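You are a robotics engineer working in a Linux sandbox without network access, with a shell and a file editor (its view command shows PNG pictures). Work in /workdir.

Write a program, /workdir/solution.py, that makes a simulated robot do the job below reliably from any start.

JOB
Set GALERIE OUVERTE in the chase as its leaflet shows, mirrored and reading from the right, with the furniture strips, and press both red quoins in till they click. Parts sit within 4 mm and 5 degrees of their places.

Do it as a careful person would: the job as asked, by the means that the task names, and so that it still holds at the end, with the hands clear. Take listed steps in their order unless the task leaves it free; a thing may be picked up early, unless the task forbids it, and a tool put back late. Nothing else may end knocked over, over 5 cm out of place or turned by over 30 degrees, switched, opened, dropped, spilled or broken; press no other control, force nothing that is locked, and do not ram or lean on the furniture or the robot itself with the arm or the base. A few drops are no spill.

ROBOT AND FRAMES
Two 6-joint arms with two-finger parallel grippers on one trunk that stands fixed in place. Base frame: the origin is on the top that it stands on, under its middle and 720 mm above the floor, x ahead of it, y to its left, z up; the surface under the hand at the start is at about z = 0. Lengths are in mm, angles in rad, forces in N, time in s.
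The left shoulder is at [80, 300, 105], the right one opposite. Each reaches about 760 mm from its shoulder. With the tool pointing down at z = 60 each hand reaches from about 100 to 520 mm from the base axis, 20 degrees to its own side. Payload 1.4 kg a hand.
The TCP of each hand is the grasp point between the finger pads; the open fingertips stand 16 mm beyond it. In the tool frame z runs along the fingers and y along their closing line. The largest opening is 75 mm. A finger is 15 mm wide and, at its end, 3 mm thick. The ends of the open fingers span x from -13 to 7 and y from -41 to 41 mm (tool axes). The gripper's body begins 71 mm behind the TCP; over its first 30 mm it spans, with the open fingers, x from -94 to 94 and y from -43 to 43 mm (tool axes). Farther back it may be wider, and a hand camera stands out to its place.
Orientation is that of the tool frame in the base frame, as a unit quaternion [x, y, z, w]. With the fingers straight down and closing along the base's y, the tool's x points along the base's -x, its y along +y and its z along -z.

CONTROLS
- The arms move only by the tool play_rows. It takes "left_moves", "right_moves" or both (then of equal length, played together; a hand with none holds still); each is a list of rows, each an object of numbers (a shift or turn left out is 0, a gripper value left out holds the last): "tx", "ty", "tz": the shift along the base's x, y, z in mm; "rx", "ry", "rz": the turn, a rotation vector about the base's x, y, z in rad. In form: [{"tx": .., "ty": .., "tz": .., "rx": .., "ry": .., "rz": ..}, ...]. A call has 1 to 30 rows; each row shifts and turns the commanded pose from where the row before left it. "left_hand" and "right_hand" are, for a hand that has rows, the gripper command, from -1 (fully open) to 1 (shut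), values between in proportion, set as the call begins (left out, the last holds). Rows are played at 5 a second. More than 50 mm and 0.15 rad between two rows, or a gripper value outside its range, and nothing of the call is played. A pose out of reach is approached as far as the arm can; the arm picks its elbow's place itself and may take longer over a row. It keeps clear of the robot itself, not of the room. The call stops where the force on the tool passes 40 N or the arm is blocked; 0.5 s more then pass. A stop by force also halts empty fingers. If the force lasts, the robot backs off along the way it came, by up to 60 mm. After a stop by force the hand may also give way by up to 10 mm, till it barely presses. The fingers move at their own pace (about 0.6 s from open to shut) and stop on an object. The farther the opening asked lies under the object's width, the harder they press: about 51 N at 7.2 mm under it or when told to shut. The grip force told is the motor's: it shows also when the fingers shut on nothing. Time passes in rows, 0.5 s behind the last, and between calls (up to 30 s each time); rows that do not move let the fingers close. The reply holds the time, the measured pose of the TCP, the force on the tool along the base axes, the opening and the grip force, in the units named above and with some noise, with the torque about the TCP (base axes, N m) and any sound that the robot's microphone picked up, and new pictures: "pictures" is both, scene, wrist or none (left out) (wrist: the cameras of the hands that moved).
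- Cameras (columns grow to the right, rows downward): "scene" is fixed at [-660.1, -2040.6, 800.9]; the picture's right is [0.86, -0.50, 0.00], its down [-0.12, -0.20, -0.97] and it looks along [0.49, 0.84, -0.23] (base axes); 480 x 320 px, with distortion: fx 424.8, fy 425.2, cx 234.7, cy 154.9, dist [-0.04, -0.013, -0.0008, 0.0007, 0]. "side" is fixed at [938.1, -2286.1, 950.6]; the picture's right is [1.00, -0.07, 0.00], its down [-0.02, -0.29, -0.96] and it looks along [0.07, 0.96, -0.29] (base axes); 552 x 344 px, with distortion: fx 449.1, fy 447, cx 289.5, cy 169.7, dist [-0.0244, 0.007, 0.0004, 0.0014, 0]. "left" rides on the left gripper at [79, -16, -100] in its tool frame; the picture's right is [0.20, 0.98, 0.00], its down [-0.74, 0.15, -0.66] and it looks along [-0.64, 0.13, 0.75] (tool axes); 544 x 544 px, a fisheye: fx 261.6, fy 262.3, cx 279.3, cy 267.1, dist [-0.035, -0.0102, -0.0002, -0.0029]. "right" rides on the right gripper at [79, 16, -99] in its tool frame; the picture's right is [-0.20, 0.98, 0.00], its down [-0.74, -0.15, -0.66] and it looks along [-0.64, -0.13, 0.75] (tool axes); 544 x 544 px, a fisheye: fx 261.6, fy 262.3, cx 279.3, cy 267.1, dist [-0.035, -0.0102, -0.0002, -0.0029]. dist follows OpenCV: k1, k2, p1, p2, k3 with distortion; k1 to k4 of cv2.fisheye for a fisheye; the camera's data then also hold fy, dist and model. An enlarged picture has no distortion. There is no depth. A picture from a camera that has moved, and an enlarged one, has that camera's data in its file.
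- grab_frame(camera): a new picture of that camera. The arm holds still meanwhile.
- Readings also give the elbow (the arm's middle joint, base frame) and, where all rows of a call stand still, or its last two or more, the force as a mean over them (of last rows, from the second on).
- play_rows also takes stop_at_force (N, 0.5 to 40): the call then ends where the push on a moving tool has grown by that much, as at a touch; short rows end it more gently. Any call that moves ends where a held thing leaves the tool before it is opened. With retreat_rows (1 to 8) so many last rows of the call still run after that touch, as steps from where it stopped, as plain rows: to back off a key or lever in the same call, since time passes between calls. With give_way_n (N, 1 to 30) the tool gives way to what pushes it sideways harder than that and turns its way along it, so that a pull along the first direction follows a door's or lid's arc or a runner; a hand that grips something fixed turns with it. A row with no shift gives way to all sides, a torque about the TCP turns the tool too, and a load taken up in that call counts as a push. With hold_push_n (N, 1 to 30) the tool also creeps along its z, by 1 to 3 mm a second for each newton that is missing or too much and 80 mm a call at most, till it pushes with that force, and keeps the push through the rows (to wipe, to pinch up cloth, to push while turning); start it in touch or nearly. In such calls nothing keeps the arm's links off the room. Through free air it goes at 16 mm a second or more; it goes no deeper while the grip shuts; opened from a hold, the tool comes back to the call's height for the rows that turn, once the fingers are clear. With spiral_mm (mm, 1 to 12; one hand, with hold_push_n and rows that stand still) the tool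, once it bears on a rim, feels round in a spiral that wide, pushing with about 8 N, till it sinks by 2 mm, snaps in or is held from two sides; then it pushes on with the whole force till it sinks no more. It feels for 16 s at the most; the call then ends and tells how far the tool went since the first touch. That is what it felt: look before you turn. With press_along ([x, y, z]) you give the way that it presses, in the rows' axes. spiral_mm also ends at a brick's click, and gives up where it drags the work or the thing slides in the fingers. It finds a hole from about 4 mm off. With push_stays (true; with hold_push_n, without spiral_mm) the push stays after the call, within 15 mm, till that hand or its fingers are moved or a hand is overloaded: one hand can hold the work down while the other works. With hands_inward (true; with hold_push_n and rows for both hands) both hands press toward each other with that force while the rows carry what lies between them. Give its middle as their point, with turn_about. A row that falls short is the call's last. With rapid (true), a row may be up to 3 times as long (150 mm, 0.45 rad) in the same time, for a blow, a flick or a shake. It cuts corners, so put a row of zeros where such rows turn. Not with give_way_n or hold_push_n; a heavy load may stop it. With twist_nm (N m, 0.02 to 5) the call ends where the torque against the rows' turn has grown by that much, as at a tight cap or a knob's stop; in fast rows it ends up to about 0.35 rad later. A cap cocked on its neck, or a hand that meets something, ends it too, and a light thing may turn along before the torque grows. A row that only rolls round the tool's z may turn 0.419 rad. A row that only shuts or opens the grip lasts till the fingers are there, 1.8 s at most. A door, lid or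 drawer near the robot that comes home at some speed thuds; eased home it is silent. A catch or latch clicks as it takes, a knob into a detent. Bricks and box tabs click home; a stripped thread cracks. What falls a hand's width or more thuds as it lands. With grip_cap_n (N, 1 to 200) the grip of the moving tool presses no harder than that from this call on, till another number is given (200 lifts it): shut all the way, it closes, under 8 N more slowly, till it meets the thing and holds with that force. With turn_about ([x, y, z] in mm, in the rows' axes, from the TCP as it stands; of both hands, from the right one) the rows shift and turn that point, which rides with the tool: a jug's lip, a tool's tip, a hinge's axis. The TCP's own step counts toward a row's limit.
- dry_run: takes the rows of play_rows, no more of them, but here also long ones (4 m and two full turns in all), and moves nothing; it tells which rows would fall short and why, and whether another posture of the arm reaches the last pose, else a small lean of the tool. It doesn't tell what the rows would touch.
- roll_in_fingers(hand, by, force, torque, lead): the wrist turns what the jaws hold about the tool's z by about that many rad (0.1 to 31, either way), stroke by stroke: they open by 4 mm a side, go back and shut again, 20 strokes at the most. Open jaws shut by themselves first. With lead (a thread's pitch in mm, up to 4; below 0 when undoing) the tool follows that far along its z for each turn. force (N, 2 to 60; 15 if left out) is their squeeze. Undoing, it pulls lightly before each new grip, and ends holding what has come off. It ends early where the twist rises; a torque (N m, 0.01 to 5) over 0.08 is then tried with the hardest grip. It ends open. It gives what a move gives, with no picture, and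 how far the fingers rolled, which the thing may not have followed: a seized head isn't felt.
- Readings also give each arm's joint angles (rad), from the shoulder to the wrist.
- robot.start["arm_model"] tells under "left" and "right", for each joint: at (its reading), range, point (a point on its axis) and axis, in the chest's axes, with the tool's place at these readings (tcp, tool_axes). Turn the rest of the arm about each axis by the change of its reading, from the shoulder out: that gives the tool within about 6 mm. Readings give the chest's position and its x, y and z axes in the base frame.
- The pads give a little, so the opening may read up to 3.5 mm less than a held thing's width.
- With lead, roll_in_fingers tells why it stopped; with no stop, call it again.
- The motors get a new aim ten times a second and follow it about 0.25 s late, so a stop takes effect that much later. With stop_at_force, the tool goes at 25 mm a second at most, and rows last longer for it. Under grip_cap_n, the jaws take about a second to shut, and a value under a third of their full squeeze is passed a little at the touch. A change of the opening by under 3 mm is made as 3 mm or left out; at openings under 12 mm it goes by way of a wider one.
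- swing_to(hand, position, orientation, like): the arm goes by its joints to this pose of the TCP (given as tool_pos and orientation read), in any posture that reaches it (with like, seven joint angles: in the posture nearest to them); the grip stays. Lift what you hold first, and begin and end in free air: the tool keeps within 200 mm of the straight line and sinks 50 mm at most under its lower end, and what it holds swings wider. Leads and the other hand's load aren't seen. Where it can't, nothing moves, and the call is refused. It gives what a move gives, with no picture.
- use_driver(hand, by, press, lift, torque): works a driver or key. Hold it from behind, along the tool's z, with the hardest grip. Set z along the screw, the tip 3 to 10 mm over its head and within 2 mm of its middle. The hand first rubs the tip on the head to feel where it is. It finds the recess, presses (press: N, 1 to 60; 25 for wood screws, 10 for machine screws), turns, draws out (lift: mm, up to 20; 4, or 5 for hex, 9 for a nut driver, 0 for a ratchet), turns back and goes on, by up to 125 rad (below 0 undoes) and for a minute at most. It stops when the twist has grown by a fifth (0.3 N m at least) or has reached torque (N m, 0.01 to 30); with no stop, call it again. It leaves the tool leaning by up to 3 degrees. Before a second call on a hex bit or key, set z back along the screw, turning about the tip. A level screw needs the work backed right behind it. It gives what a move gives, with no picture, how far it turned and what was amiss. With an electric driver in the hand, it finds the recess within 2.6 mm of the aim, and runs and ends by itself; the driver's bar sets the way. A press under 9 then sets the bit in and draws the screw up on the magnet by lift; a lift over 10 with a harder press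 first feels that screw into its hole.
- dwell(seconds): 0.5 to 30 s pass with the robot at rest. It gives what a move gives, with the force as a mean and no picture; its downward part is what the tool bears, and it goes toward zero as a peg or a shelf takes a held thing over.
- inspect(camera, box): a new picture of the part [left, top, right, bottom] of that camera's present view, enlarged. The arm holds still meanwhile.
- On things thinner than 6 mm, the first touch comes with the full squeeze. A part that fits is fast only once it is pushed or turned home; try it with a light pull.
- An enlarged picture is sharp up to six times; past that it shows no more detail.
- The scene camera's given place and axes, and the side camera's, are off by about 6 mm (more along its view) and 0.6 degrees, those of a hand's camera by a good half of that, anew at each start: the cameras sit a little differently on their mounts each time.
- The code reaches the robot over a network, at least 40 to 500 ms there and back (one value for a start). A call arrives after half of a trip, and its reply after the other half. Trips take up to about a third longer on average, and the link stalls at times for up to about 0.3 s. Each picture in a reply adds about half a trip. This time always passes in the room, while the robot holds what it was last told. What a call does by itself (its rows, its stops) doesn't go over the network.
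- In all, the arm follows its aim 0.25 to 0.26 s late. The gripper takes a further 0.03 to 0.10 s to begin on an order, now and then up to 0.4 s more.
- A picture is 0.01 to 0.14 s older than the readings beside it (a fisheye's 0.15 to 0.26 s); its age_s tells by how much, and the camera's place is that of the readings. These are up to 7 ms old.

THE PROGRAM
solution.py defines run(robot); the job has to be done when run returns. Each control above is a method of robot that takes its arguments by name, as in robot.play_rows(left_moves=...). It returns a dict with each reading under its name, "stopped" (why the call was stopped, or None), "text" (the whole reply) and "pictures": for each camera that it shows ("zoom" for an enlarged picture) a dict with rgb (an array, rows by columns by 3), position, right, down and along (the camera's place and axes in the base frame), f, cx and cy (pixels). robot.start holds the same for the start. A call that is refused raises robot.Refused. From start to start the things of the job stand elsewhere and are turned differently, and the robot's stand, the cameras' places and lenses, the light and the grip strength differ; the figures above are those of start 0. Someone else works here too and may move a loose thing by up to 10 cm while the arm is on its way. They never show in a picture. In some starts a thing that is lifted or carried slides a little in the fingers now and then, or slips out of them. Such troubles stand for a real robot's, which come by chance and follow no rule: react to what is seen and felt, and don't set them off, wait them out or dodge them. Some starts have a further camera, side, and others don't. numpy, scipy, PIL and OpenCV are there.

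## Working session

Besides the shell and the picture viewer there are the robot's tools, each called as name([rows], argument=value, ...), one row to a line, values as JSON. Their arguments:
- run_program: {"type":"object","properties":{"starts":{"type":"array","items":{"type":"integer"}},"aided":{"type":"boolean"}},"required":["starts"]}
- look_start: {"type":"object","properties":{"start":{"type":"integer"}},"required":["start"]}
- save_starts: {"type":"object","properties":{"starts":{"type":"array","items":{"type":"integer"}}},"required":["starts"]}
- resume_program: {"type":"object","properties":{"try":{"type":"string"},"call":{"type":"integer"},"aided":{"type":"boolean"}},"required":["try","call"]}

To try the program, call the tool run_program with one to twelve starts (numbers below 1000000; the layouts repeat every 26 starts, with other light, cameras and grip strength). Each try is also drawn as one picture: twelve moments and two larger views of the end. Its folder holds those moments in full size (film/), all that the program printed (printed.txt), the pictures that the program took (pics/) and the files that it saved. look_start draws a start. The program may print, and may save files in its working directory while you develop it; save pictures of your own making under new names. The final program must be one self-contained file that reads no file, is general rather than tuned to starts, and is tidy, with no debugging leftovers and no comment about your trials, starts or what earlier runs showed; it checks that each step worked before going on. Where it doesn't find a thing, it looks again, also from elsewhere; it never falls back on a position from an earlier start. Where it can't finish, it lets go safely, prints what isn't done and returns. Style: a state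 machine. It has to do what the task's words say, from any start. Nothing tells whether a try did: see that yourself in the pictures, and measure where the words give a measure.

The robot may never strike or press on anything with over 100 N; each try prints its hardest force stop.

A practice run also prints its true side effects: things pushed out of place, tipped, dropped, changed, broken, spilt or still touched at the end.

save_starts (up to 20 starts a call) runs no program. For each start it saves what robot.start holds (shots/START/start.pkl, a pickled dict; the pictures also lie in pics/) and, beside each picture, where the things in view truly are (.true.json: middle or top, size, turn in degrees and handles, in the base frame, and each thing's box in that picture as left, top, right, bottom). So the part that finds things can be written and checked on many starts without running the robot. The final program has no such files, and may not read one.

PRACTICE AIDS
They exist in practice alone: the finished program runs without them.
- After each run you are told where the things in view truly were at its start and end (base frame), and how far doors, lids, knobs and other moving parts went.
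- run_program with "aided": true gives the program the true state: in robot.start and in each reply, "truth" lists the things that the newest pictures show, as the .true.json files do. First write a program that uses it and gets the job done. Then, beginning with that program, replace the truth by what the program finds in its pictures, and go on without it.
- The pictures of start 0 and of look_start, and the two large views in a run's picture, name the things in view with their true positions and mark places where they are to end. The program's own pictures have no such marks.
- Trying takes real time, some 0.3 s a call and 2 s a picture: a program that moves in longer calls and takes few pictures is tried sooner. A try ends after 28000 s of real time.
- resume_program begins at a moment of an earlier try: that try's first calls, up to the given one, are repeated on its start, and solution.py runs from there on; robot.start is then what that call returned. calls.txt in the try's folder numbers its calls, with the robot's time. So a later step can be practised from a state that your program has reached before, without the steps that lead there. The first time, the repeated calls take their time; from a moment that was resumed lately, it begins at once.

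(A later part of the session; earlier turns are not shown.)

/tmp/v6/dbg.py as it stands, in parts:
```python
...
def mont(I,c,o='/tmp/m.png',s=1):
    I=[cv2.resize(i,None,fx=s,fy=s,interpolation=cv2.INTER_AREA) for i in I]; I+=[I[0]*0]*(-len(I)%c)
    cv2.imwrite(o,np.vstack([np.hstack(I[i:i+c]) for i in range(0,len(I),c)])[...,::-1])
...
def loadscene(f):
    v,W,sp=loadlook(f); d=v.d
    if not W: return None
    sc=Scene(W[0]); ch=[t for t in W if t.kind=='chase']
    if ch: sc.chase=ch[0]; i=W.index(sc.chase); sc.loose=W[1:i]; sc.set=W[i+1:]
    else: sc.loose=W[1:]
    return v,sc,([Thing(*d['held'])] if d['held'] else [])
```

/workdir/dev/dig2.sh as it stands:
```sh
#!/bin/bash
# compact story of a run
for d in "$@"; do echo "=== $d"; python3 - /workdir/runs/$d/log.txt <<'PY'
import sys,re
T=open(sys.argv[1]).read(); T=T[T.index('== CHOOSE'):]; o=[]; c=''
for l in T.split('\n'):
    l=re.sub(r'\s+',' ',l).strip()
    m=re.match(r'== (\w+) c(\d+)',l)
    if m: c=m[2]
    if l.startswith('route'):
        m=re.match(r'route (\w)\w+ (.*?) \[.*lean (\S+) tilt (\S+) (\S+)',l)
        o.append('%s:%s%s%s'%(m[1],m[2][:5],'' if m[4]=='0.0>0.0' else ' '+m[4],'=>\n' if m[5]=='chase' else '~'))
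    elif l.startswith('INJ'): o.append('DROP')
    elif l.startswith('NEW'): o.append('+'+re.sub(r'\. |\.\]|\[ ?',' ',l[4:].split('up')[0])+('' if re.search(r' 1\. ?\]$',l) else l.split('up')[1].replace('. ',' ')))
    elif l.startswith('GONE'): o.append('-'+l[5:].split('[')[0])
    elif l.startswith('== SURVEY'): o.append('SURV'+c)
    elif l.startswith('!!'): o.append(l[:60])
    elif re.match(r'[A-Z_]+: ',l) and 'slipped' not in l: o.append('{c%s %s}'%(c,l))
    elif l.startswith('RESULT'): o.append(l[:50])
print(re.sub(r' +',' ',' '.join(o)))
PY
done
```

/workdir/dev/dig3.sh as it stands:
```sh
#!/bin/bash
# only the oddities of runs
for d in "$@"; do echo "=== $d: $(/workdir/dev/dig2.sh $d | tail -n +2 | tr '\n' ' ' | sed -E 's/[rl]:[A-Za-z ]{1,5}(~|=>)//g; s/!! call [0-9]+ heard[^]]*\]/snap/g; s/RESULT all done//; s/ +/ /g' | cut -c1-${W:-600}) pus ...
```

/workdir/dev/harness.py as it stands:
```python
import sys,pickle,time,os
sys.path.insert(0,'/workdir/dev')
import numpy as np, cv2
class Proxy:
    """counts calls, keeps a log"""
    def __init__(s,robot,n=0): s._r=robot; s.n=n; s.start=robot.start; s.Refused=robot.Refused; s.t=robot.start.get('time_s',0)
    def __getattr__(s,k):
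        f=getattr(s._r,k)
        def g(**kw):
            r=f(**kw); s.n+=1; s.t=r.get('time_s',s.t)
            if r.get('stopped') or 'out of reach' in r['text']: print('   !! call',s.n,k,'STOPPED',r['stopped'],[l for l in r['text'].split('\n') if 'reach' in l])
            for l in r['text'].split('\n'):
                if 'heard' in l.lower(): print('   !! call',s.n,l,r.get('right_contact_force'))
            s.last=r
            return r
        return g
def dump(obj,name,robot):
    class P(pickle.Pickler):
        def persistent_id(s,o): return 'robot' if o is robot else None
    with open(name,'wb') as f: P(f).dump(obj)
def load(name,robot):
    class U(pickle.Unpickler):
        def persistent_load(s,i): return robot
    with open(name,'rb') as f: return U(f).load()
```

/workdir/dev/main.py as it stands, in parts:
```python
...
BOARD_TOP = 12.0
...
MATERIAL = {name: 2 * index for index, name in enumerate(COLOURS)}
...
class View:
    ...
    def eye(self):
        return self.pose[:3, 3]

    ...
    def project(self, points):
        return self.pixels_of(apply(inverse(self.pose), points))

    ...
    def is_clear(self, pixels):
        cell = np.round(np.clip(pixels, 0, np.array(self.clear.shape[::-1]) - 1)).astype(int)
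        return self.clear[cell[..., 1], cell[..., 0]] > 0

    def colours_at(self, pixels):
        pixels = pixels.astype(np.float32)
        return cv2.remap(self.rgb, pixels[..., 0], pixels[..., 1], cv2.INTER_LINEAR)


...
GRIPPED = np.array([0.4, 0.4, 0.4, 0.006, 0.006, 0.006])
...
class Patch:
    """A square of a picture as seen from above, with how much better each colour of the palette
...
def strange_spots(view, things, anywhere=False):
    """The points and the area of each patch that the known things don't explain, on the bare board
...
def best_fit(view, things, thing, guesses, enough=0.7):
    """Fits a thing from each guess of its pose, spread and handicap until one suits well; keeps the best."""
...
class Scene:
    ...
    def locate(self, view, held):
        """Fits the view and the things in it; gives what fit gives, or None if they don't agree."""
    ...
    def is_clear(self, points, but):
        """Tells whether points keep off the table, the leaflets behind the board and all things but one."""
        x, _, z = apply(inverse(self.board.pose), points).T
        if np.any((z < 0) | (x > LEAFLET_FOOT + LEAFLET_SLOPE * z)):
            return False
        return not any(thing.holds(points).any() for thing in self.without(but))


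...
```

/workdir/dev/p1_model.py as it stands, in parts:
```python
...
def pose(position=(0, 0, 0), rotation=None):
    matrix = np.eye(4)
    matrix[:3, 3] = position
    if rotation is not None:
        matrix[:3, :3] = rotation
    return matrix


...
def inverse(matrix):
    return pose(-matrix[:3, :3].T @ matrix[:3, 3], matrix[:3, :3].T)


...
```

run_program(starts=[41000,41001,41002,41003,41004,41005,41006,41007,41008,41009,41010,41011])

```text
start 41000: the program ran to its end; ended at 933 s after 629 calls; force stops 0; side effects: none; picture: runs/032_start41000/film.png
truly, at the start (base frame, mm): iron chase middle [274.0, -115.0, 20.0], turned -91.0 degrees; letter g block middle [209.0, -343.0, 24.0], turned -94.0 degrees; letter a block middle [301.0, 250.0, 24.0], turned -91.0 degrees; letter l block middle [289.0, -345.0, 24.0], turned -88.0 degrees; letter e block middle [369.0, -347.0, 24.0], turned -92.0 degrees; letter r block middle [221.0, 252.0, 24.0], turned -89.0 degrees; letter i block middle [208.0, -403.0, 24.0], turned -93.0 degrees; letter e block middle [383.0, 313.0, 24.0], turned -90.0 degrees; long furniture strip middle [413.0, 93.0, 20.0], turned -91.0 degrees; letter o block middle [290.0, -285.0, 24.0], turned -93.0 degrees; letter u block middle [381.0, 248.0, 24.0], turned -90.0 degrees; letter v block middle [223.0, 317.0, 24.0], turned -94.0 degrees; letter e block middle [303.0, 315.0, 24.0], turned -91.0 degrees; letter r block middle [370.0, -287.0, 24.0], turned -88.0 degrees; letter t block middle [210.0, -283.0, 24.0], turned -92.0 degrees; letter e block middle [288.0, -405.0, 24.0], turned -89.0 degrees
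truly, at the end (base frame, mm): iron chase middle [274.0, -115.0, 20.0], turned -91.0 degrees; letter g block middle [321.0, -185.0, 27.0], turned -91.0 degrees; letter a block middle [321.0, -153.0, 27.0], turned -91.0 degrees; letter l block middle [322.0, -124.0, 27.0], turned -91.0 degrees; letter e block middle [323.0, -99.0, 27.0], turned -91.0 degrees; letter r block middle [264.0, -77.0, 27.0], turned -91.0 degrees; letter i block middle [324.0, -49.0, 27.0], turned -91.0 degrees; letter e block middle [265.0, -27.0, 27.0], turned -91.0 degrees; long furniture strip middle [234.0, -105.0, 23.0], turned -91.0 degrees; letter o block middle [262.0, -186.0, 27.0], turned -91.0 degrees; letter u block middle [262.0, -159.0, 27.0], turned -91.0 degrees; letter v block middle [263.0, -131.0, 27.0], turned -91.0 degrees; letter e block middle [263.0, -104.0, 27.0], turned -91.0 degrees; letter r block middle [323.0, -73.0, 27.0], turned -91.0 degrees; letter t block middle [264.0, -50.0, 27.0], turned -91.0 degrees; letter e block middle [324.0, -28.0, 27.0], turned -91.0 degrees
all done t 933

start 41001: the program ran to its end; ended at 1199 s after 624 calls; force stops 0; side effects: none; picture: runs/032_start41001/film.png
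truly, at the start (base frame, mm): iron chase middle [282.0, -117.0, 20.0], turned -92.0 degrees; letter g block middle [212.0, -344.0, 24.0], turned -95.0 degrees; letter a block middle [317.0, 247.0, 24.0], turned -92.0 degrees; letter l block middle [292.0, -347.0, 24.0], turned -89.0 degrees; letter e block middle [372.0, -351.0, 24.0], turned -93.0 degrees; letter r block middle [237.0, 250.0, 24.0], turned -90.0 degrees; letter i block middle [210.0, -404.0, 24.0], turned -94.0 degrees; letter e block middle [399.0, 309.0, 24.0], turned -91.0 degrees; long furniture strip middle [425.0, 88.0, 20.0], turned -92.0 degrees; letter o block middle [295.0, -287.0, 24.0], turned -94.0 degrees; letter u block middle [397.0, 244.0, 24.0], turned -91.0 degrees; letter v block middle [239.0, 315.0, 24.0], turned -95.0 degrees; letter e block middle [319.0, 312.0, 24.0], turned -92.0 degrees; letter r block middle [375.0, -291.0, 24.0], turned -89.0 degrees; letter t block middle [215.0, -284.0, 24.0], turned -93.0 degrees; letter e block middle [290.0, -407.0, 24.0], turned -90.0 degrees
truly, at the end (base frame, mm): iron chase middle [282.0, -117.0, 20.0], turned -92.0 degrees; letter g block middle [328.0, -188.0, 27.0], turned -92.0 degrees; letter a block middle [329.0, -156.0, 27.0], turned -92.0 degrees; letter l block middle [330.0, -127.0, 27.0], turned -92.0 degrees; letter e block middle [331.0, -103.0, 27.0], turned -92.0 degrees; letter r block middle [273.0, -79.0, 27.0], turned -92.0 degrees; letter i block middle [333.0, -52.0, 27.0], turned -92.0 degrees; letter e block middle [274.0, -29.0, 27.0], turned -92.0 degrees; long furniture strip middle [242.0, -108.0, 23.0], turned -92.0 degrees; letter o block middle [268.0, -188.0, 27.0], turned -92.0 degrees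; letter u block middle [269.0, -161.0, 27.0], turned -92.0 degrees; letter v block middle [270.0, -133.0, 27.0], turned -92.0 degrees; letter e block middle [272.0, -106.0, 27.0], turned -92.0 degrees; letter r block middle [332.0, -76.0, 27.0], turned -92.0 degrees; letter t block middle [274.0, -53.0, 27.0], turned -92.0 degrees; letter e block middle [334.0, -31.0, 27.0], turned -92.0 degrees
all done t 1198

start 41002: the program ran to its end; ended at 1065 s after 655 calls; force stops 0; side effects: none; picture: runs/032_start41002/film.png
truly, at the start (base frame, mm): iron chase middle [288.0, -114.0, 20.0], turned -90.0 degrees; letter g block middle [229.0, -344.0, 24.0], turned -93.0 degrees; letter a block middle [307.0, 251.0, 24.0], turned -90.0 degrees; letter l block middle [309.0, -344.0, 24.0], turned -87.0 degrees; letter e block middle [389.0, -344.0, 24.0], turned -91.0 degrees; letter r block middle [227.0, 251.0, 24.0], turned -88.0 degrees; letter i block middle [229.0, -404.0, 24.0], turned -92.0 degrees; letter e block middle [387.0, 316.0, 24.0], turned -89.0 degrees; long furniture strip middle [423.0, 96.0, 20.0], turned -90.0 degrees; letter o block middle [308.0, -284.0, 24.0], turned -92.0 degrees; letter u block middle [387.0, 251.0, 24.0], turned -89.0 degrees; letter v block middle [227.0, 316.0, 24.0], turned -93.0 degrees; letter e block middle [307.0, 316.0, 24.0], turned -90.0 degrees; letter r block middle [388.0, -284.0, 24.0], turned -87.0 degrees; letter t block middle [228.0, -284.0, 24.0], turned -91.0 degrees; letter e block middle [309.0, -404.0, 24.0], turned -88.0 degrees
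truly, at the end (base frame, mm): iron chase middle [289.0, -115.0, 20.0], turned -90.0 degrees; letter g block middle [337.0, -184.0, 27.0], turned -90.0 degrees; letter a block middle [337.0, -152.0, 27.0], turned -90.0 degrees; letter l block middle [337.0, -123.0, 27.0], turned -90.0 degrees; letter e block middle [337.0, -98.0, 27.0], turned -90.0 degrees; letter r block middle [277.0, -77.0, 27.0], turned -90.0 degrees; letter i block middle [337.0, -48.0, 27.0], turned -90.0 degrees; letter e block middle [277.0, -27.0, 27.0], turned -90.0 degrees; long furniture strip middle [248.0, -107.0, 23.0], turned 90.0 degrees; letter o block middle [278.0, -186.0, 27.0], turned -90.0 degrees; letter u block middle [278.0, -159.0, 27.0], turned -90.0 degrees; letter v block middle [278.0, -131.0, 27.0], turned -90.0 degrees; letter e block middle [278.0, -104.0, 27.0], turned -90.0 degrees; letter r block middle [337.0, -71.0, 27.0], turned -90.0 degrees; letter t block middle [277.0, -51.0, 27.0], turned -90.0 degrees; letter e block middle [337.0, -27.0, 27.0], turned -90.0 degrees
all done t 1065

start 41003: the program ran to its end; ended at 1150 s after 647 calls; force stops 0; side effects: none; picture: runs/032_start41003/film.png
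truly, at the start (base frame, mm): iron chase middle [296.0, -156.0, 20.0], turned -89.0 degrees; letter g block middle [242.0, -387.0, 24.0], turned -92.0 degrees; letter a block middle [307.0, 209.0, 24.0], turned -89.0 degrees; letter l block middle [322.0, -385.0, 24.0], turned -86.0 degrees; letter e block middle [402.0, -383.0, 24.0], turned -90.0 degrees; letter r block middle [227.0, 207.0, 24.0], turned -87.0 degrees; letter i block middle [243.0, -447.0, 24.0], turned -91.0 degrees; letter e block middle [385.0, 276.0, 24.0], turned -88.0 degrees; long furniture strip middle [426.0, 57.0, 20.0], turned -89.0 degrees; letter o block middle [320.0, -325.0, 24.0], turned -91.0 degrees; letter u block middle [387.0, 211.0, 24.0], turned -88.0 degrees; letter v block middle [225.0, 272.0, 24.0], turned -92.0 degrees; letter e block middle [305.0, 274.0, 24.0], turned -89.0 degrees; letter r block middle [400.0, -323.0, 24.0], turned -86.0 degrees; letter t block middle [240.0, -327.0, 24.0], turned -90.0 degrees; letter e block middle [323.0, -445.0, 24.0], turned -87.0 degrees
truly, at the end (base frame, mm): iron chase middle [297.0, -156.0, 20.0], turned -89.0 degrees; letter g block middle [347.0, -225.0, 27.0], turned -89.0 degrees; letter a block middle [346.0, -193.0, 27.0], turned -89.0 degrees; letter l block middle [346.0, -164.0, 27.0], turned -89.0 degrees; letter e block middle [345.0, -139.0, 27.0], turned -89.0 degrees; letter r block middle [285.0, -119.0, 27.0], turned -89.0 degrees; letter i block middle [344.0, -88.0, 27.0], turned -89.0 degrees; letter e block middle [284.0, -69.0, 27.0], turned -89.0 degrees; long furniture strip middle [256.0, -149.0, 23.0], turned -89.0 degrees; letter o block middle [288.0, -228.0, 27.0], turned -89.0 degrees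; letter u block middle [287.0, -201.0, 27.0], turned -89.0 degrees; letter v block middle [287.0, -173.0, 27.0], turned -89.0 degrees; letter e block middle [286.0, -146.0, 27.0], turned -89.0 degrees; letter r block middle [344.0, -112.0, 27.0], turned -89.0 degrees; letter t block middle [285.0, -92.0, 27.0], turned -89.0 degrees; letter e block middle [343.0, -67.0, 27.0], turned -89.0 degrees
all done t 1150

start 41004: the program ran to its end; ended at 1081 s after 710 calls; force stops 0; side effects: none; picture: runs/032_start41004/film.png
truly, at the start (base frame, mm): iron chase middle [291.0, -131.0, 20.0], turned -87.0 degrees; letter g block middle [242.0, -363.0, 24.0], turned -90.0 degrees; letter a block middle [295.0, 235.0, 24.0], turned -87.0 degrees; letter l block middle [321.0, -360.0, 24.0], turned -84.0 degrees; letter e block middle [401.0, -356.0, 24.0], turned -88.0 degrees; letter r block middle [215.0, 231.0, 24.0], turned -85.0 degrees; letter i block middle [244.0, -423.0, 24.0], turned -89.0 degrees; letter e block middle [372.0, 303.0, 24.0], turned -86.0 degrees; long furniture strip middle [417.0, 85.0, 20.0], turned -87.0 degrees; letter o block middle [319.0, -300.0, 24.0], turned -89.0 degrees; letter u block middle [375.0, 238.0, 24.0], turned -86.0 degrees; letter v block middle [212.0, 296.0, 24.0], turned -90.0 degrees; letter e block middle [292.0, 300.0, 24.0], turned -87.0 degrees; letter r block middle [399.0, -296.0, 24.0], turned -84.0 degrees; letter t block middle [239.0, -303.0, 24.0], turned -88.0 degrees; letter e block middle [324.0, -420.0, 24.0], turned -85.0 degrees
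truly, at the end (base frame, mm): iron chase middle [292.0, -131.0, 20.0], turned -87.0 degrees; letter g block middle [343.0, -199.0, 27.0], turned -87.0 degrees; letter a block middle [341.0, -167.0, 27.0], turned -87.0 degrees; letter l block middle [340.0, -137.0, 27.0], turned -87.0 degrees; letter e block middle [339.0, -113.0, 27.0], turned -87.0 degrees; letter r block middle [279.0, -94.0, 27.0], turned -87.0 degrees; letter i block middle [337.0, -62.0, 27.0], turned -87.0 degrees; letter e block middle [276.0, -44.0, 27.0], turned -87.0 degrees; long furniture strip middle [251.0, -125.0, 23.0], turned -87.0 degrees; letter o block middle [284.0, -203.0, 27.0], turned -87.0 degrees; letter u block middle [283.0, -176.0, 27.0], turned -87.0 degrees; letter v block middle [281.0, -148.0, 27.0], turned -87.0 degrees; letter e block middle [280.0, -121.0, 27.0], turned -87.0 degrees; letter r block middle [338.0, -86.0, 27.0], turned -87.0 degrees; letter t block middle [278.0, -68.0, 27.0], turned -87.0 degrees; letter e block middle [336.0, -42.0, 27.0], turned -87.0 degrees
all done t 1081

start 41005: the program ran to its end; ended at 1136 s after 635 calls; force stops 0; side effects: none; picture: runs/032_start41005/film.png
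truly, at the start (base frame, mm): iron chase middle [278.0, -143.0, 20.0], turned -90.0 degrees; letter g block middle [219.0, -373.0, 24.0], turned -93.0 degrees; letter a block middle [296.0, 222.0, 24.0], turned -90.0 degrees; letter l block middle [299.0, -373.0, 24.0], turned -87.0 degrees; letter e block middle [379.0, -372.0, 24.0], turned -91.0 degrees; letter r block middle [216.0, 222.0, 24.0], turned -88.0 degrees; letter i block middle [219.0, -433.0, 24.0], turned -92.0 degrees; letter e block middle [376.0, 288.0, 24.0], turned -89.0 degrees; long furniture strip middle [412.0, 68.0, 20.0], turned -90.0 degrees; letter o block middle [299.0, -313.0, 24.0], turned -92.0 degrees; letter u block middle [376.0, 223.0, 24.0], turned -89.0 degrees; letter v block middle [216.0, 287.0, 24.0], turned -93.0 degrees; letter e block middle [296.0, 287.0, 24.0], turned -90.0 degrees; letter r block middle [379.0, -312.0, 24.0], turned -87.0 degrees; letter t block middle [219.0, -313.0, 24.0], turned -91.0 degrees; letter e block middle [299.0, -433.0, 24.0], turned -88.0 degrees
truly, at the end (base frame, mm): iron chase middle [279.0, -143.0, 20.0], turned -90.0 degrees; letter g block middle [327.0, -213.0, 27.0], turned -90.0 degrees; letter a block middle [327.0, -181.0, 27.0], turned -90.0 degrees; letter l block middle [327.0, -151.0, 27.0], turned -90.0 degrees; letter e block middle [327.0, -127.0, 27.0], turned -90.0 degrees; letter r block middle [267.0, -105.0, 27.0], turned -90.0 degrees; letter i block middle [327.0, -76.0, 27.0], turned -90.0 degrees; letter e block middle [267.0, -56.0, 27.0], turned -90.0 degrees; long furniture strip middle [238.0, -135.0, 23.0], turned -90.0 degrees; letter o block middle [268.0, -215.0, 27.0], turned -90.0 degrees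; letter u block middle [268.0, -188.0, 27.0], turned -90.0 degrees; letter v block middle [268.0, -159.0, 27.0], turned -90.0 degrees; letter e block middle [268.0, -132.0, 27.0], turned -90.0 degrees; letter r block middle [327.0, -100.0, 27.0], turned -90.0 degrees; letter t block middle [267.0, -79.0, 27.0], turned -90.0 degrees; letter e block middle [327.0, -55.0, 27.0], turned -90.0 degrees
all done t 1135

start 41006: the program ran to its end; ended at 1012 s after 626 calls; force stops 0; side effects: none; picture: runs/032_start41006/film.png
truly, at the start (base frame, mm): iron chase middle [281.0, -136.0, 20.0], turned -90.0 degrees; letter g block middle [220.0, -365.0, 24.0], turned -93.0 degrees; letter a block middle [303.0, 229.0, 24.0], turned -90.0 degrees; letter l block middle [300.0, -366.0, 24.0], turned -87.0 degrees; letter e block middle [380.0, -366.0, 24.0], turned -91.0 degrees; letter r block middle [223.0, 230.0, 24.0], turned -88.0 degrees; letter i block middle [220.0, -425.0, 24.0], turned -92.0 degrees; letter e block middle [383.0, 294.0, 24.0], turned -89.0 degrees; long furniture strip middle [417.0, 74.0, 20.0], turned -90.0 degrees; letter o block middle [300.0, -306.0, 24.0], turned -92.0 degrees; letter u block middle [383.0, 229.0, 24.0], turned -89.0 degrees; letter v block middle [223.0, 295.0, 24.0], turned -93.0 degrees; letter e block middle [303.0, 294.0, 24.0], turned -90.0 degrees; letter r block middle [380.0, -306.0, 24.0], turned -87.0 degrees; letter t block middle [220.0, -305.0, 24.0], turned -91.0 degrees; letter e block middle [300.0, -426.0, 24.0], turned -88.0 degrees
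truly, at the end (base frame, mm): iron chase middle [282.0, -136.0, 20.0], turned -90.0 degrees; letter g block middle [330.0, -206.0, 27.0], turned -90.0 degrees; letter a block middle [330.0, -174.0, 27.0], turned -90.0 degrees; letter l block middle [330.0, -144.0, 27.0], turned -90.0 degrees; letter e block middle [330.0, -120.0, 27.0], turned -90.0 degrees; letter r block middle [271.0, -98.0, 27.0], turned -90.0 degrees; letter i block middle [330.0, -69.0, 27.0], turned -90.0 degrees; letter e block middle [271.0, -48.0, 27.0], turned -90.0 degrees; long furniture strip middle [241.0, -127.0, 23.0], turned -90.0 degrees; letter o block middle [270.0, -207.0, 27.0], turned -90.0 degrees; letter u block middle [271.0, -180.0, 27.0], turned -90.0 degrees; letter v block middle [271.0, -152.0, 27.0], turned -90.0 degrees; letter e block middle [271.0, -125.0, 27.0], turned -90.0 degrees; letter r block middle [330.0, -93.0, 27.0], turned -90.0 degrees; letter t block middle [271.0, -72.0, 27.0], turned -90.0 degrees; letter e block middle [330.0, -48.0, 27.0], turned -90.0 degrees
all done t 1012

start 41007: the program ran to its end; ended at 936 s after 638 calls; force stops 0; side effects: none; picture: runs/032_start41007/film.png
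truly, at the start (base frame, mm): iron chase middle [292.0, -121.0, 20.0], turned -88.0 degrees; letter g block middle [239.0, -352.0, 24.0], turned -91.0 degrees; letter a block middle [300.0, 245.0, 24.0], turned -88.0 degrees; letter l block middle [319.0, -350.0, 24.0], turned -85.0 degrees; letter e block middle [399.0, -347.0, 24.0], turned -89.0 degrees; letter r block middle [220.0, 242.0, 24.0], turned -86.0 degrees; letter i block middle [241.0, -412.0, 24.0], turned -90.0 degrees; letter e block middle [378.0, 312.0, 24.0], turned -87.0 degrees; long furniture strip middle [420.0, 94.0, 20.0], turned -88.0 degrees; letter o block middle [317.0, -290.0, 24.0], turned -90.0 degrees; letter u block middle [380.0, 247.0, 24.0], turned -87.0 degrees; letter v block middle [218.0, 307.0, 24.0], turned -91.0 degrees; letter e block middle [298.0, 310.0, 24.0], turned -88.0 degrees; letter r block middle [397.0, -287.0, 24.0], turned -85.0 degrees; letter t block middle [237.0, -292.0, 24.0], turned -89.0 degrees; letter e block middle [321.0, -410.0, 24.0], turned -86.0 degrees
truly, at the end (base frame, mm): iron chase middle [292.0, -121.0, 20.0], turned -88.0 degrees; letter g block middle [343.0, -189.0, 27.0], turned -88.0 degrees; letter a block middle [342.0, -157.0, 27.0], turned -88.0 degrees; letter l block middle [341.0, -128.0, 27.0], turned -88.0 degrees; letter e block middle [340.0, -103.0, 27.0], turned -88.0 degrees; letter r block middle [280.0, -83.0, 27.0], turned -88.0 degrees; letter i block middle [338.0, -52.0, 27.0], turned -88.0 degrees; letter e block middle [278.0, -33.0, 27.0], turned -88.0 degrees; long furniture strip middle [251.0, -114.0, 23.0], turned -88.0 degrees; letter o block middle [284.0, -193.0, 27.0], turned -88.0 degrees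; letter u block middle [283.0, -166.0, 27.0], turned -88.0 degrees; letter v block middle [282.0, -137.0, 27.0], turned -88.0 degrees; letter e block middle [281.0, -110.0, 27.0], turned -88.0 degrees; letter r block middle [339.0, -76.0, 27.0], turned -88.0 degrees; letter t block middle [279.0, -57.0, 27.0], turned -88.0 degrees; letter e block middle [337.0, -31.0, 27.0], turned -88.0 degrees
all done t 936

start 41008: the program ran to its end; ended at 955 s after 618 calls; force stops 0; side effects: none; picture: runs/032_start41008/film.png
truly, at the start (base frame, mm): iron chase middle [292.0, -149.0, 20.0], turned -89.0 degrees; letter g block middle [237.0, -381.0, 24.0], turned -92.0 degrees; letter a block middle [305.0, 216.0, 24.0], turned -89.0 degrees; letter l block middle [317.0, -379.0, 24.0], turned -86.0 degrees; letter e block middle [397.0, -377.0, 24.0], turned -90.0 degrees; letter r block middle [225.0, 214.0, 24.0], turned -87.0 degrees; letter i block middle [238.0, -441.0, 24.0], turned -91.0 degrees; letter e block middle [383.0, 283.0, 24.0], turned -88.0 degrees; long furniture strip middle [423.0, 63.0, 20.0], turned -89.0 degrees; letter o block middle [316.0, -319.0, 24.0], turned -91.0 degrees; letter u block middle [385.0, 218.0, 24.0], turned -88.0 degrees; letter v block middle [223.0, 279.0, 24.0], turned -92.0 degrees; letter e block middle [303.0, 281.0, 24.0], turned -89.0 degrees; letter r block middle [396.0, -317.0, 24.0], turned -86.0 degrees; letter t block middle [236.0, -321.0, 24.0], turned -90.0 degrees; letter e block middle [318.0, -439.0, 24.0], turned -87.0 degrees
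truly, at the end (base frame, mm): iron chase middle [293.0, -150.0, 20.0], turned -89.0 degrees; letter g block middle [342.0, -218.0, 27.0], turned -89.0 degrees; letter a block middle [342.0, -186.0, 27.0], turned -89.0 degrees; letter l block middle [341.0, -157.0, 27.0], turned -89.0 degrees; letter e block middle [341.0, -132.0, 27.0], turned -89.0 degrees; letter r block middle [281.0, -112.0, 27.0], turned -89.0 degrees; letter i block middle [339.0, -82.0, 27.0], turned -89.0 degrees; letter e block middle [280.0, -62.0, 27.0], turned -89.0 degrees; long furniture strip middle [252.0, -142.0, 23.0], turned -89.0 degrees; letter o block middle [283.0, -221.0, 27.0], turned -89.0 degrees; letter u block middle [283.0, -194.0, 27.0], turned -89.0 degrees; letter v block middle [282.0, -166.0, 27.0], turned -89.0 degrees; letter e block middle [281.0, -139.0, 27.0], turned -89.0 degrees; letter r block middle [340.0, -105.0, 27.0], turned -89.0 degrees; letter t block middle [280.0, -86.0, 27.0], turned -89.0 degrees; letter e block middle [339.0, -61.0, 27.0], turned -89.0 degrees
all done t 955

start 41009: the program ran to its end; ended at 977 s after 634 calls; force stops 0; side effects: none; picture: runs/032_start41009/film.png
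truly, at the start (base frame, mm): iron chase middle [273.0, -148.0, 20.0], turned -92.0 degrees; letter g block middle [204.0, -375.0, 24.0], turned -95.0 degrees; letter a block middle [308.0, 216.0, 24.0], turned -92.0 degrees; letter l block middle [284.0, -379.0, 24.0], turned -89.0 degrees; letter e block middle [364.0, -382.0, 24.0], turned -93.0 degrees; letter r block middle [228.0, 219.0, 24.0], turned -90.0 degrees; letter i block middle [202.0, -435.0, 24.0], turned -94.0 degrees; letter e block middle [390.0, 278.0, 24.0], turned -91.0 degrees; long furniture strip middle [417.0, 56.0, 20.0], turned -92.0 degrees; letter o block middle [287.0, -319.0, 24.0], turned -94.0 degrees; letter u block middle [388.0, 213.0, 24.0], turned -91.0 degrees; letter v block middle [231.0, 284.0, 24.0], turned -95.0 degrees; letter e block middle [311.0, 281.0, 24.0], turned -92.0 degrees; letter r block middle [366.0, -322.0, 24.0], turned -89.0 degrees; letter t block middle [207.0, -316.0, 24.0], turned -93.0 degrees; letter e block middle [282.0, -439.0, 24.0], turned -90.0 degrees
truly, at the end (base frame, mm): iron chase middle [275.0, -148.0, 20.0], turned -93.0 degrees; letter g block middle [319.0, -220.0, 27.0], turned -93.0 degrees; letter a block middle [321.0, -188.0, 27.0], turned -93.0 degrees; letter l block middle [322.0, -159.0, 27.0], turned -93.0 degrees; letter e block middle [323.0, -134.0, 27.0], turned -93.0 degrees; letter r block middle [265.0, -110.0, 27.0], turned -93.0 degrees; letter i block middle [325.0, -83.0, 27.0], turned -93.0 degrees; letter e block middle [267.0, -60.0, 27.0], turned -93.0 degrees; long furniture strip middle [234.0, -139.0, 23.0], turned -93.0 degrees; letter o block middle [260.0, -219.0, 27.0], turned -93.0 degrees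; letter u block middle [261.0, -192.0, 27.0], turned -93.0 degrees; letter v block middle [263.0, -164.0, 27.0], turned -93.0 degrees; letter e block middle [264.0, -137.0, 27.0], turned -93.0 degrees; letter r block middle [324.0, -107.0, 27.0], turned -93.0 degrees; letter t block middle [266.0, -84.0, 27.0], turned -93.0 degrees; letter e block middle [326.0, -61.0, 27.0], turned -93.0 degrees
all done t 977

start 41010: the program ran to its end; ended at 1236 s after 614 calls; force stops 0; side effects: none; picture: runs/032_start41010/film.png
truly, at the start (base frame, mm): iron chase middle [297.0, -139.0, 20.0], turned -88.0 degrees; letter g block middle [243.0, -371.0, 24.0], turned -91.0 degrees; letter a block middle [306.0, 227.0, 24.0], turned -88.0 degrees; letter l block middle [323.0, -368.0, 24.0], turned -85.0 degrees; letter e block middle [403.0, -366.0, 24.0], turned -89.0 degrees; letter r block middle [226.0, 224.0, 24.0], turned -86.0 degrees; letter i block middle [245.0, -430.0, 24.0], turned -90.0 degrees; letter e block middle [384.0, 294.0, 24.0], turned -87.0 degrees; long furniture strip middle [425.0, 75.0, 20.0], turned -88.0 degrees; letter o block middle [322.0, -308.0, 24.0], turned -90.0 degrees; letter u block middle [386.0, 229.0, 24.0], turned -87.0 degrees; letter v block middle [224.0, 289.0, 24.0], turned -91.0 degrees; letter e block middle [304.0, 292.0, 24.0], turned -88.0 degrees; letter r block middle [402.0, -306.0, 24.0], turned -85.0 degrees; letter t block middle [242.0, -311.0, 24.0], turned -89.0 degrees; letter e block middle [325.0, -428.0, 24.0], turned -86.0 degrees
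truly, at the end (base frame, mm): iron chase middle [297.0, -139.0, 20.0], turned -88.0 degrees; letter g block middle [347.0, -208.0, 27.0], turned -88.0 degrees; letter a block middle [346.0, -175.0, 27.0], turned -88.0 degrees; letter l block middle [346.0, -146.0, 27.0], turned -88.0 degrees; letter e block middle [345.0, -121.0, 27.0], turned -88.0 degrees; letter r block middle [285.0, -102.0, 27.0], turned -88.0 degrees; letter i block middle [344.0, -71.0, 27.0], turned -88.0 degrees; letter e block middle [284.0, -52.0, 27.0], turned -88.0 degrees; long furniture strip middle [256.0, -132.0, 23.0], turned -88.0 degrees; letter o block middle [288.0, -211.0, 27.0], turned -88.0 degrees; letter u block middle [287.0, -184.0, 27.0], turned -88.0 degrees; letter v block middle [287.0, -156.0, 27.0], turned -88.0 degrees; letter e block middle [286.0, -129.0, 27.0], turned -88.0 degrees; letter r block middle [344.0, -95.0, 27.0], turned -88.0 degrees; letter t block middle [284.0, -75.0, 27.0], turned -88.0 degrees; letter e block middle [343.0, -50.0, 27.0], turned -88.0 degrees
all done t 1235

start 41011: the program ran to its end; ended at 944 s after 617 calls; force stops 0; side effects: none; picture: runs/032_start41011/film.png
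truly, at the start (base frame, mm): iron chase middle [302.0, -130.0, 20.0], turned -90.0 degrees; letter g block middle [242.0, -360.0, 24.0], turned -93.0 degrees; letter a block middle [321.0, 235.0, 24.0], turned -90.0 degrees; letter l block middle [322.0, -360.0, 24.0], turned -87.0 degrees; letter e block middle [402.0, -360.0, 24.0], turned -91.0 degrees; letter r block middle [241.0, 235.0, 24.0], turned -88.0 degrees; letter i block middle [242.0, -420.0, 24.0], turned -92.0 degrees; letter e block middle [401.0, 300.0, 24.0], turned -89.0 degrees; long furniture strip middle [436.0, 80.0, 20.0], turned -90.0 degrees; letter o block middle [322.0, -300.0, 24.0], turned -92.0 degrees; letter u block middle [401.0, 235.0, 24.0], turned -89.0 degrees; letter v block middle [241.0, 300.0, 24.0], turned -93.0 degrees; letter e block middle [321.0, 300.0, 24.0], turned -90.0 degrees; letter r block middle [402.0, -300.0, 24.0], turned -87.0 degrees; letter t block middle [242.0, -300.0, 24.0], turned -91.0 degrees; letter e block middle [322.0, -420.0, 24.0], turned -88.0 degrees
truly, at the end (base frame, mm): iron chase middle [303.0, -130.0, 20.0], turned -90.0 degrees; letter g block middle [351.0, -200.0, 27.0], turned -90.0 degrees; letter a block middle [351.0, -168.0, 27.0], turned -90.0 degrees; letter l block middle [351.0, -139.0, 27.0], turned -90.0 degrees; letter e block middle [351.0, -114.0, 27.0], turned -90.0 degrees; letter r block middle [291.0, -93.0, 27.0], turned -90.0 degrees; letter i block middle [350.0, -63.0, 27.0], turned -90.0 degrees; letter e block middle [291.0, -43.0, 27.0], turned -90.0 degrees; long furniture strip middle [262.0, -122.0, 23.0], turned 90.0 degrees; letter o block middle [292.0, -202.0, 27.0], turned -90.0 degrees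; letter u block middle [292.0, -175.0, 27.0], turned -90.0 degrees; letter v block middle [291.0, -147.0, 27.0], turned -90.0 degrees; letter e block middle [291.0, -120.0, 27.0], turned -90.0 degrees; letter r block middle [350.0, -87.0, 27.0], turned -90.0 degrees; letter t block middle [291.0, -66.0, 27.0], turned -90.0 degrees; letter e block middle [350.0, -42.0, 27.0], turned -90.0 degrees
all done t 944
```

```bash
cd /workdir; W=400 dev/dig3.sh $(cd runs; ls -d 032_*) | sed -E 's/SURV2[12] \+quoin[^+]*\+short strip( -?[0-9]+){4}//'; grep -h "route.*long" runs/032_start4100[02]/log.txt runs/032_start41011/log.txt | cut -c1-150; cat dev/t_plan2.py | head -30
```

```text
=== 032_start41000:  snap snap t 933  pushes 17
=== 032_start41001:  SURV40 +quoin 442 -299 21 -4 -A {c99 PICK: the A is not where it was} +A 357 52 24 -43 snap snap t 1198  pushes 17
=== 032_start41002:  +short strip 261 122 20 -93 -short strip {c48 PICK: the short strip is not where it was} snap snap t 1065  pushes 17
=== 032_start41003:  snap snap t 1150  pushes 17
=== 032_start41004:  {c103 PUT_ASIDE: the place on the board won't do} {c117 PUT_ASIDE: the place on the board won't do} {c133 PUT_ASIDE: the place on the board won't do} +V 245 285 24 -4 -V {c373 PICK: the V is not where it was} {c566 SET: the long strip meets something on its way down} snap snap t 1081  pushes 18
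=== 032_start41005:  snap snap t 1135  pushes 17
=== 032_start41006:  snap snap t 1012  pushes 17
=== 032_start41007:  snap snap t 936  pushes 17
=== 032_start41008: SURV22 +short strip 475 185 20 1 snap snap t 955  pushes 17
=== 032_start41009:  snap snap t 977  pushes 17
=== 032_start41010:  SURV37 +quoin 473 -304 21 2 -L {c123 PICK: the L is not where it was} +L 266 -347 23 -3 snap snap t 1235  pushes 17
=== 032_start41011: SURV22 +quoin 478 -301 21 -0 -O +O 313 -273 23 -10 +short strip 488 198 20 0 snap snap t 944  pushes 17
   route right long strip [ 407. -144.] toolyaw 88 open 39 lean -0.00 tilt 0.0>0.0 chase 0.0s
   route left long strip [415.  87.] toolyaw -92 open 39 lean 0.00 tilt 0.0>0.0 ('aside', array([363.,  48.]), 45) 0.3s
   route right long strip [364.  47.] toolyaw 135 open 39 lean -0.00 tilt 0.0>0.0 chase 0.0s
   route right long strip [ 426. -135.] toolyaw 91 open 39 lean -0.00 tilt 0.0>0.0 chase 0.0s
   route left long strip [424.  95.] toolyaw -89 open 39 lean -0.00 tilt 0.0>0.0 ('aside', array([299.,  53.]), 90) 1.4s
   route right long strip [299.  53.] toolyaw -0 open 39 lean -0.00 tilt 0.0>0.0 chase 0.0s
   route right long strip [ 440. -152.] toolyaw 90 open 39 lean -0.00 tilt 0.0>0.0 chase 0.0s
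   route left long strip [441.  78.] toolyaw -90 open 39 lean 0.00 tilt 0.0>0.0 ('aside', array([364.,  62.]), 45) 0.6s
   route right long strip [363.  61.] toolyaw -45 open 39 lean -0.00 tilt 0.0>0.0 chase 0.0s
from dbg import *
import time
class Rb: pass
rng=np.random.default_rng(int(sys.argv[1]))
r=Rb(); r.start=pickle.load(open('/workdir/shots/0/start.pkl','rb'))
for trial in range(int(sys.argv[2])):
    job=Job(r); W=world0()
    sc=job.scene=Scene(W[-1]); sc.chase=[t for t in W if t.kind=='chase'][0]; sc.loose=[t for t in W[:-1] if t is not sc.chase]
    k=rng.choice([i for i,s in enumerate(job.slots) if 'strip' not in s.kind])
    for s in job.slots[:k]:
        p=next(p for p in sc.loose if p.kind==s.kind); p.pose=sc.chase.pose@s.place; job.fill(s,p); s.checked=True
    slot=job.slots[k]; p=next(p for p in sc.loose if p.kind==slot.kind); sc.loose=[q for q in sc.loose if q is p or q.kind!=p.kind]
    job.needed=lambda:Counter()
    up=[AHEAD,-AHEAD,RIGHTWARD,-RIGHTWARD,RIGHTWARD,-RIGHTWARD,-UP][rng.integers(7)]; lean=rng.random()<.25
    for _ in range(1000):
        xy=rng.uniform((220,-380),(440,300)); A=turn(rng.uniform(-3.2,3.2)*UP)@(turn(rng.normal(size=3)*.4) if lean else np.eye(4))@raising(up)
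        q=p.stood(A,(*xy,height_under(sc.without(p),xy)+.01))
        if not any(t.holds(q.centre+(q.corners(-.5)-q.centre)*f).any() for t in sc.without(p) for f in(1,.7,.4)): break
    p.pose=q.pose; out=['%s %s tilt %.1f:'%(p.kind,q.foot.round(),tilt_of(q.pose))]; t0=time.time()
    for _ in range(8):
        st=job.choose()
        if st is not State.PICK: out.append(st.name); break
        R=job.route
        if R.into_chase: out.append('set'); break
        T0=lie_of(p)@R.hold; T1=R.goal@R.hold
        out.append('[%s lean %.2f>%.2f yaw %d>%d %d,%d q%d]'%(R.arm.side[0],np.arcsin(T0[2,0]),np.arcsin(T1[2,0]),np.degrees(yaw_of(T0)),np.degrees(yaw_of(T1)),*R.goal[:2,3],quarters_of(R.goal))); p.pose=come_to_rest(p.at(R.goal))
    print(' '.join(out),'%.1fs'%(time.time()-t0),flush=True)
```

```bash
cd /workdir/runs; awk '/== PICK c9[0-9]/,/== SET c1[45]/' 032_start41004/log.txt | grep -v "creep\|travel" | cut -c1-150 | head -60;  awk '/== SET c55/,/== PUT_ASIDE/' 032_start41004/log.txt | cut -c1-150 | head -14
```

```text
== PICK c97 t181 ('A', 2)
  look c100 n 766 0.85 innov [ 0.9  0.4  1.6 -0.1 -0.1  0.2] 0.2s low: []
     unsure A [101.99   0.75   0.72] [ 0.  -2.1  0.   0.  -0.  -0.5]
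== PUT_ASIDE c103 t192 ('A', 2)
  look c106 n 618 0.95 innov [-0.2 -0.3 -0.9  0.2 -0.1  0.1] 0.4s low: []
     held A [90.32  0.65  0.64] [-0.2 -0.1  0.2  0.1  0.3 -0.1]
PUT_ASIDE: the place on the board won't do
== RECOVER c106 t196 ('A', 2)
== PUT_ASIDE c106 t196 ('A', 2)
  look c108 n 532 0.93 innov [-1.2 -0.7  0.3  0.2  0.  -0.2] 0.3s low: ['A 86 0.59']
     held A [86.    0.59  0.58] [-0.1 -0.   0.2  0.   0.2 -0. ]
== CHOOSE c112 t204 
   route left A [317.  89.] toolyaw -90 open 64 lean 0.00 tilt 0.0>0.0 ('aside', array([320.,  39.]), 0) 0.1s
== PICK c112 t204 ('A', 2)
  look c114 n 522 0.93 innov [ 1.2  0.5 -0.1 -0.1  0.   0.2] 0.2s low: []
     unsure A [104.27   0.69   0.65] [ 0.4  0.7 -0.   0.  -0.  -0.3]
== PUT_ASIDE c117 t211 ('A', 2)
  look c120 n 631 0.94 innov [ 0.4  0.4 -0.3  0.  -0.   0.1] 0.3s low: ['A 89 0.59']
     held A [89.77  0.59  0.58] [-0.4 -0.1  0.1 -0.   0.3 -0. ]
PUT_ASIDE: the place on the board won't do
== RECOVER c120 t214 ('A', 2)
== PUT_ASIDE c120 t214 ('A', 2)
  look c122 n 509 0.92 innov [-1.2 -1.   0.5  0.1  0.4 -0.4] 0.4s low: ['A 83 0.54']
     held A [83.    0.54  0.53] [-0.1 -0.   0.3 -0.   0.3 -0. ]
== CHOOSE c126 t222 
   route left A [292.  88.] toolyaw -90 open 64 lean 0.00 tilt 0.0>0.0 ('aside', array([295.,  38.]), 0) 0.1s
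== PICK c126 t222 ('A', 2)
  look c128 n 529 0.94 innov [ 1.5  0.6 -0.1 -0.  -0.2  0.3] 0.2s low: []
     unsure A [102.26   0.68   0.64] [ 0.4  0.8 -0.   0.  -0.   0.4]
== PUT_ASIDE c133 t230 ('A', 2)
  look c136 n 537 0.93 innov [ 0.2  0.2  0.  -0.1 -0.   0. ] 0.4s low: []
     held A [90.32  0.61  0.52] [-0.3 -0.1  0.1  0.1  0.3 -0.1]
PUT_ASIDE: the place on the board won't do
== RECOVER c136 t234 ('A', 2)
== PUT_ASIDE c136 t234 ('A', 2)
  look c138 n 604 0.85 innov [-1.2 -1.2  0.1  0.1  0.  -0.3] 0.4s low: ['R 71 0.52']
     held A [86.    0.63  0.61] [-0.1  0.   0.2  0.1  0.2 -0.1]
== CHOOSE c142 t242 
   route left A [292. 112.] toolyaw -90 open 64 lean -0.00 tilt 0.0>0.0 ('aside', array([295.,  38.]), 0) 0.1s
== PICK c142 t242 ('A', 2)
  look c144 n 625 0.86 innov [ 1.3  0.6  0.3 -0.1 -0.   0.2] 0.3s low: ['R 68 0.54']
     unsure A [102.29   0.67   0.64] [ 0.3  0.8 -0.   0.  -0.   0.1]
== PUT_ASIDE c147 t249 ('A', 2)
  look c150 n 521 0.93 innov [ 0.3  0.3 -0.4 -0.   0.1 -0. ] 0.4s low: ['A 87 0.57']
     held A [87.77  0.57  0.56] [-0.7 -0.1 -0.4 -0.   0.4 -0. ]
== CHOOSE c154 t258 
   route right A [295.  38.] toolyaw 90 open 64 lean -0.00 tilt 0.0>0.0 chase 0.0s
== PICK c154 t258 ('A', 2)
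  look c158 n 573 0.95 innov [-0.8 -1.2 -0.4  0.2 -0.3 -0.1] 0.3s low: []
     unsure A [102.91   0.89   0.87] [-0.8  1.  -0.  -0.  -0.  -0.4]
== SET c161 t270 ('A', 2)
  look c164 n 1121 0.91 innov [-0.   0.5 -0.8  0.1  0.   0.1] 0.4s low: ['R 31 0.59']
     held A [90.57  0.89  0.83] [-0.3  0.1  0.1  0.   0.3  0.1]
== CHECK c169 t282 ('A', 2)
  look c170 n 1061 0.89 innov [-0.1 -0.1  0.7  0.  -0.   0. ] 0.4s low: []
     unsure A [87.83  0.88  0.46] [-1.6  0.8 -0.  -0.  -0.   0.4]
   off slot [-9.7  0.3  0.   0.  -0.   0.5]
== PUSH c170 t282 ('A', 2)
== CHECK c176 t291 ('A', 2)
  look c177 n 1188 0.92 innov [ 0.2  0.3 -0.2  0.1 -0.3  0.1] 0.4s low: []
```

```bash
cd /workdir/dev; python3 - <<'EOF'
from harness import *
from dbg import *
I=[]
for n in (106,120,150):
    v,sc,held=loadscene('../runs/032_start41004/l%03d.pkl'%n); h=held[0]
    grip=inverse(v.pose@inverse(v.d['mount']))@h.pose
    sc.locate(v,held); h.pose=v.pose@inverse(v.d['mount'])@grip
    f=best_fit(v,sc.things,h,[(h.pose,GRIPPED,0)])
    patch = Patch(v, sc.things+held, (*v.eye[:2], BOARD_TOP + 10), 150, 1.0)
    g=patch.gains[MATERIAL["wood"]:].max(axis=0)
    bare = np.isin(patch.known, (MATERIAL["board"], MATERIAL["iron"]))
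    px=v.project(patch.points.reshape(-1,3)).reshape(*g.shape,2)
    im=np.clip(v.colours_at(px),0,255).astype(np.uint8)
    o=im.copy(); o[(g>5)&bare]=(0,255,0); o[~v.is_clear(px)]//=3
    I+=[np.vstack([im[::-1,::-1],o[::-1,::-1]])]
    print([(p.mean(0).round(),len(p)) for p,_ in strange_spots(v,sc.things+held)], h.centre,f)
mont(I,3,s=1.2)
EOF
awk '/== SET c56/,/== PUT_ASIDE/' ../runs/032_start41004/log.txt | cut -c1-150 | head -12; grep -B9 "meets something" ../runs/032_start41004/log.txt | cut -c1-150
```

```text
[] [320.15  38.44  60.51] Found(sight=np.float64(90.3223825584657), share=np.float64(0.6457135087276248), both_ways=np.float64(0.6423233844192504))
[] [321.81  37.89  62.43] Found(sight=np.float64(89.76865213205475), share=np.float64(0.587829391204728), both_ways=np.float64(0.5845523441320882))
[] [296.15  36.86  61.33] Found(sight=np.float64(87.76865213205475), share=np.float64(0.567043596125573), both_ways=np.float64(0.5623515643345102))
== SET c56 t126 ('short strip', 0)
    travel c58(2) r err [-0.8  0.1 -1.  -0.3  0.3 -0.2] aim-rd [ 0.7 -0.1  0.9] F [ 1.5  0.7 -0.5] w 16.2
  look c59 n 1461 0.90 innov [ 0.1  1.  -0.6  0.1 -0.3  0.2] 0.7s low: []
     held short strip [62.3   0.89  0.82] [-1.3 -0.1 -0.6 -0.3  0.6 -0.1]
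    creep  c60(1) r err [-0.5  0.3 -0.3 -0.   0.3  0.2] aim-rd [ 0.5 -0.3  0.3] F [1.7 0.9 1.1] w 16.2
    creep  c63(3) r err [ 0.6  0.3  1.9  0.2 -0.4  0.1] aim-rd [-0.6 -1.2 -8.4] F [ 0.8 -0.6  5.3] w 15.8
    creep  c64(1) r err [-3.3  0.4  1.7 -0.   0.3  0.1] aim-rd [ 3.3 -0.4 -1.7] F [-3.5 -0.4 -0.6] w 15.8
== CHECK c66 t140 ('short strip', 0)
  look c67 n 1480 0.90 innov [-0.1 -0.7 -0.2  0.1  0.  -0. ] 0.4s low: []
     unsure short strip [86.16  0.91  0.89] [-0.3  0.2 -0.   0.   0.  -0.5]
   off slot [-0.2  9.3  0.   0.  -0.  -0.4]
== PUSH c67 t140 ('short strip', 0)
  look c564 n 869 0.89 innov [ 0.2 -0.9 -0.2 -0.1  0.1  0. ] 0.4s low: []
     unsure long strip [132.62   0.99   0.99] [-0.6 -2.  -0.  -0.  -0.   0.8]
    creep  c565(1) r err [ 0.2 -1.3  0.7 -0.3  0.2 -0.3] aim-rd [-0.2  1.3 -0.6] F [1.6 2.8 0.8] w 38.9
== SET c566 t860 ('long strip', 16)
    travel c568(2) r err [31.1 29.8 10.3  7.2 -7.9  0.1] aim-rd [-27.5 -26.4 -10.3] F [5.1 3.6 2.2] w 15.8
  look c569 n 1240 0.83 innov [ 2.7 -0.6  1.   0.3 -0.5 -0.3] 2.7s low: ['V 43 0.39', 'E 44 0.27', 'R 30 0.49']
     held long strip [59.77  0.61  0.56] [-2.6  1.8  4.3 -0.1  4.8 -1.1]
    creep  c575(6) r err [28.8 20.1  9.9  4.8 -7.1 -0.2] aim-rd [-35.6 -27.  -17.8] F [5.6 4.6 6.1] w 15.8
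    creep  c581(6) r err [32.  20.8 17.4  5.4 -8.3 -0.3] aim-rd [-38.8 -27.5 -25.4] F [ 5.3  1.7 10. ] w 15.8
SET: the long strip meets something on its way down
```

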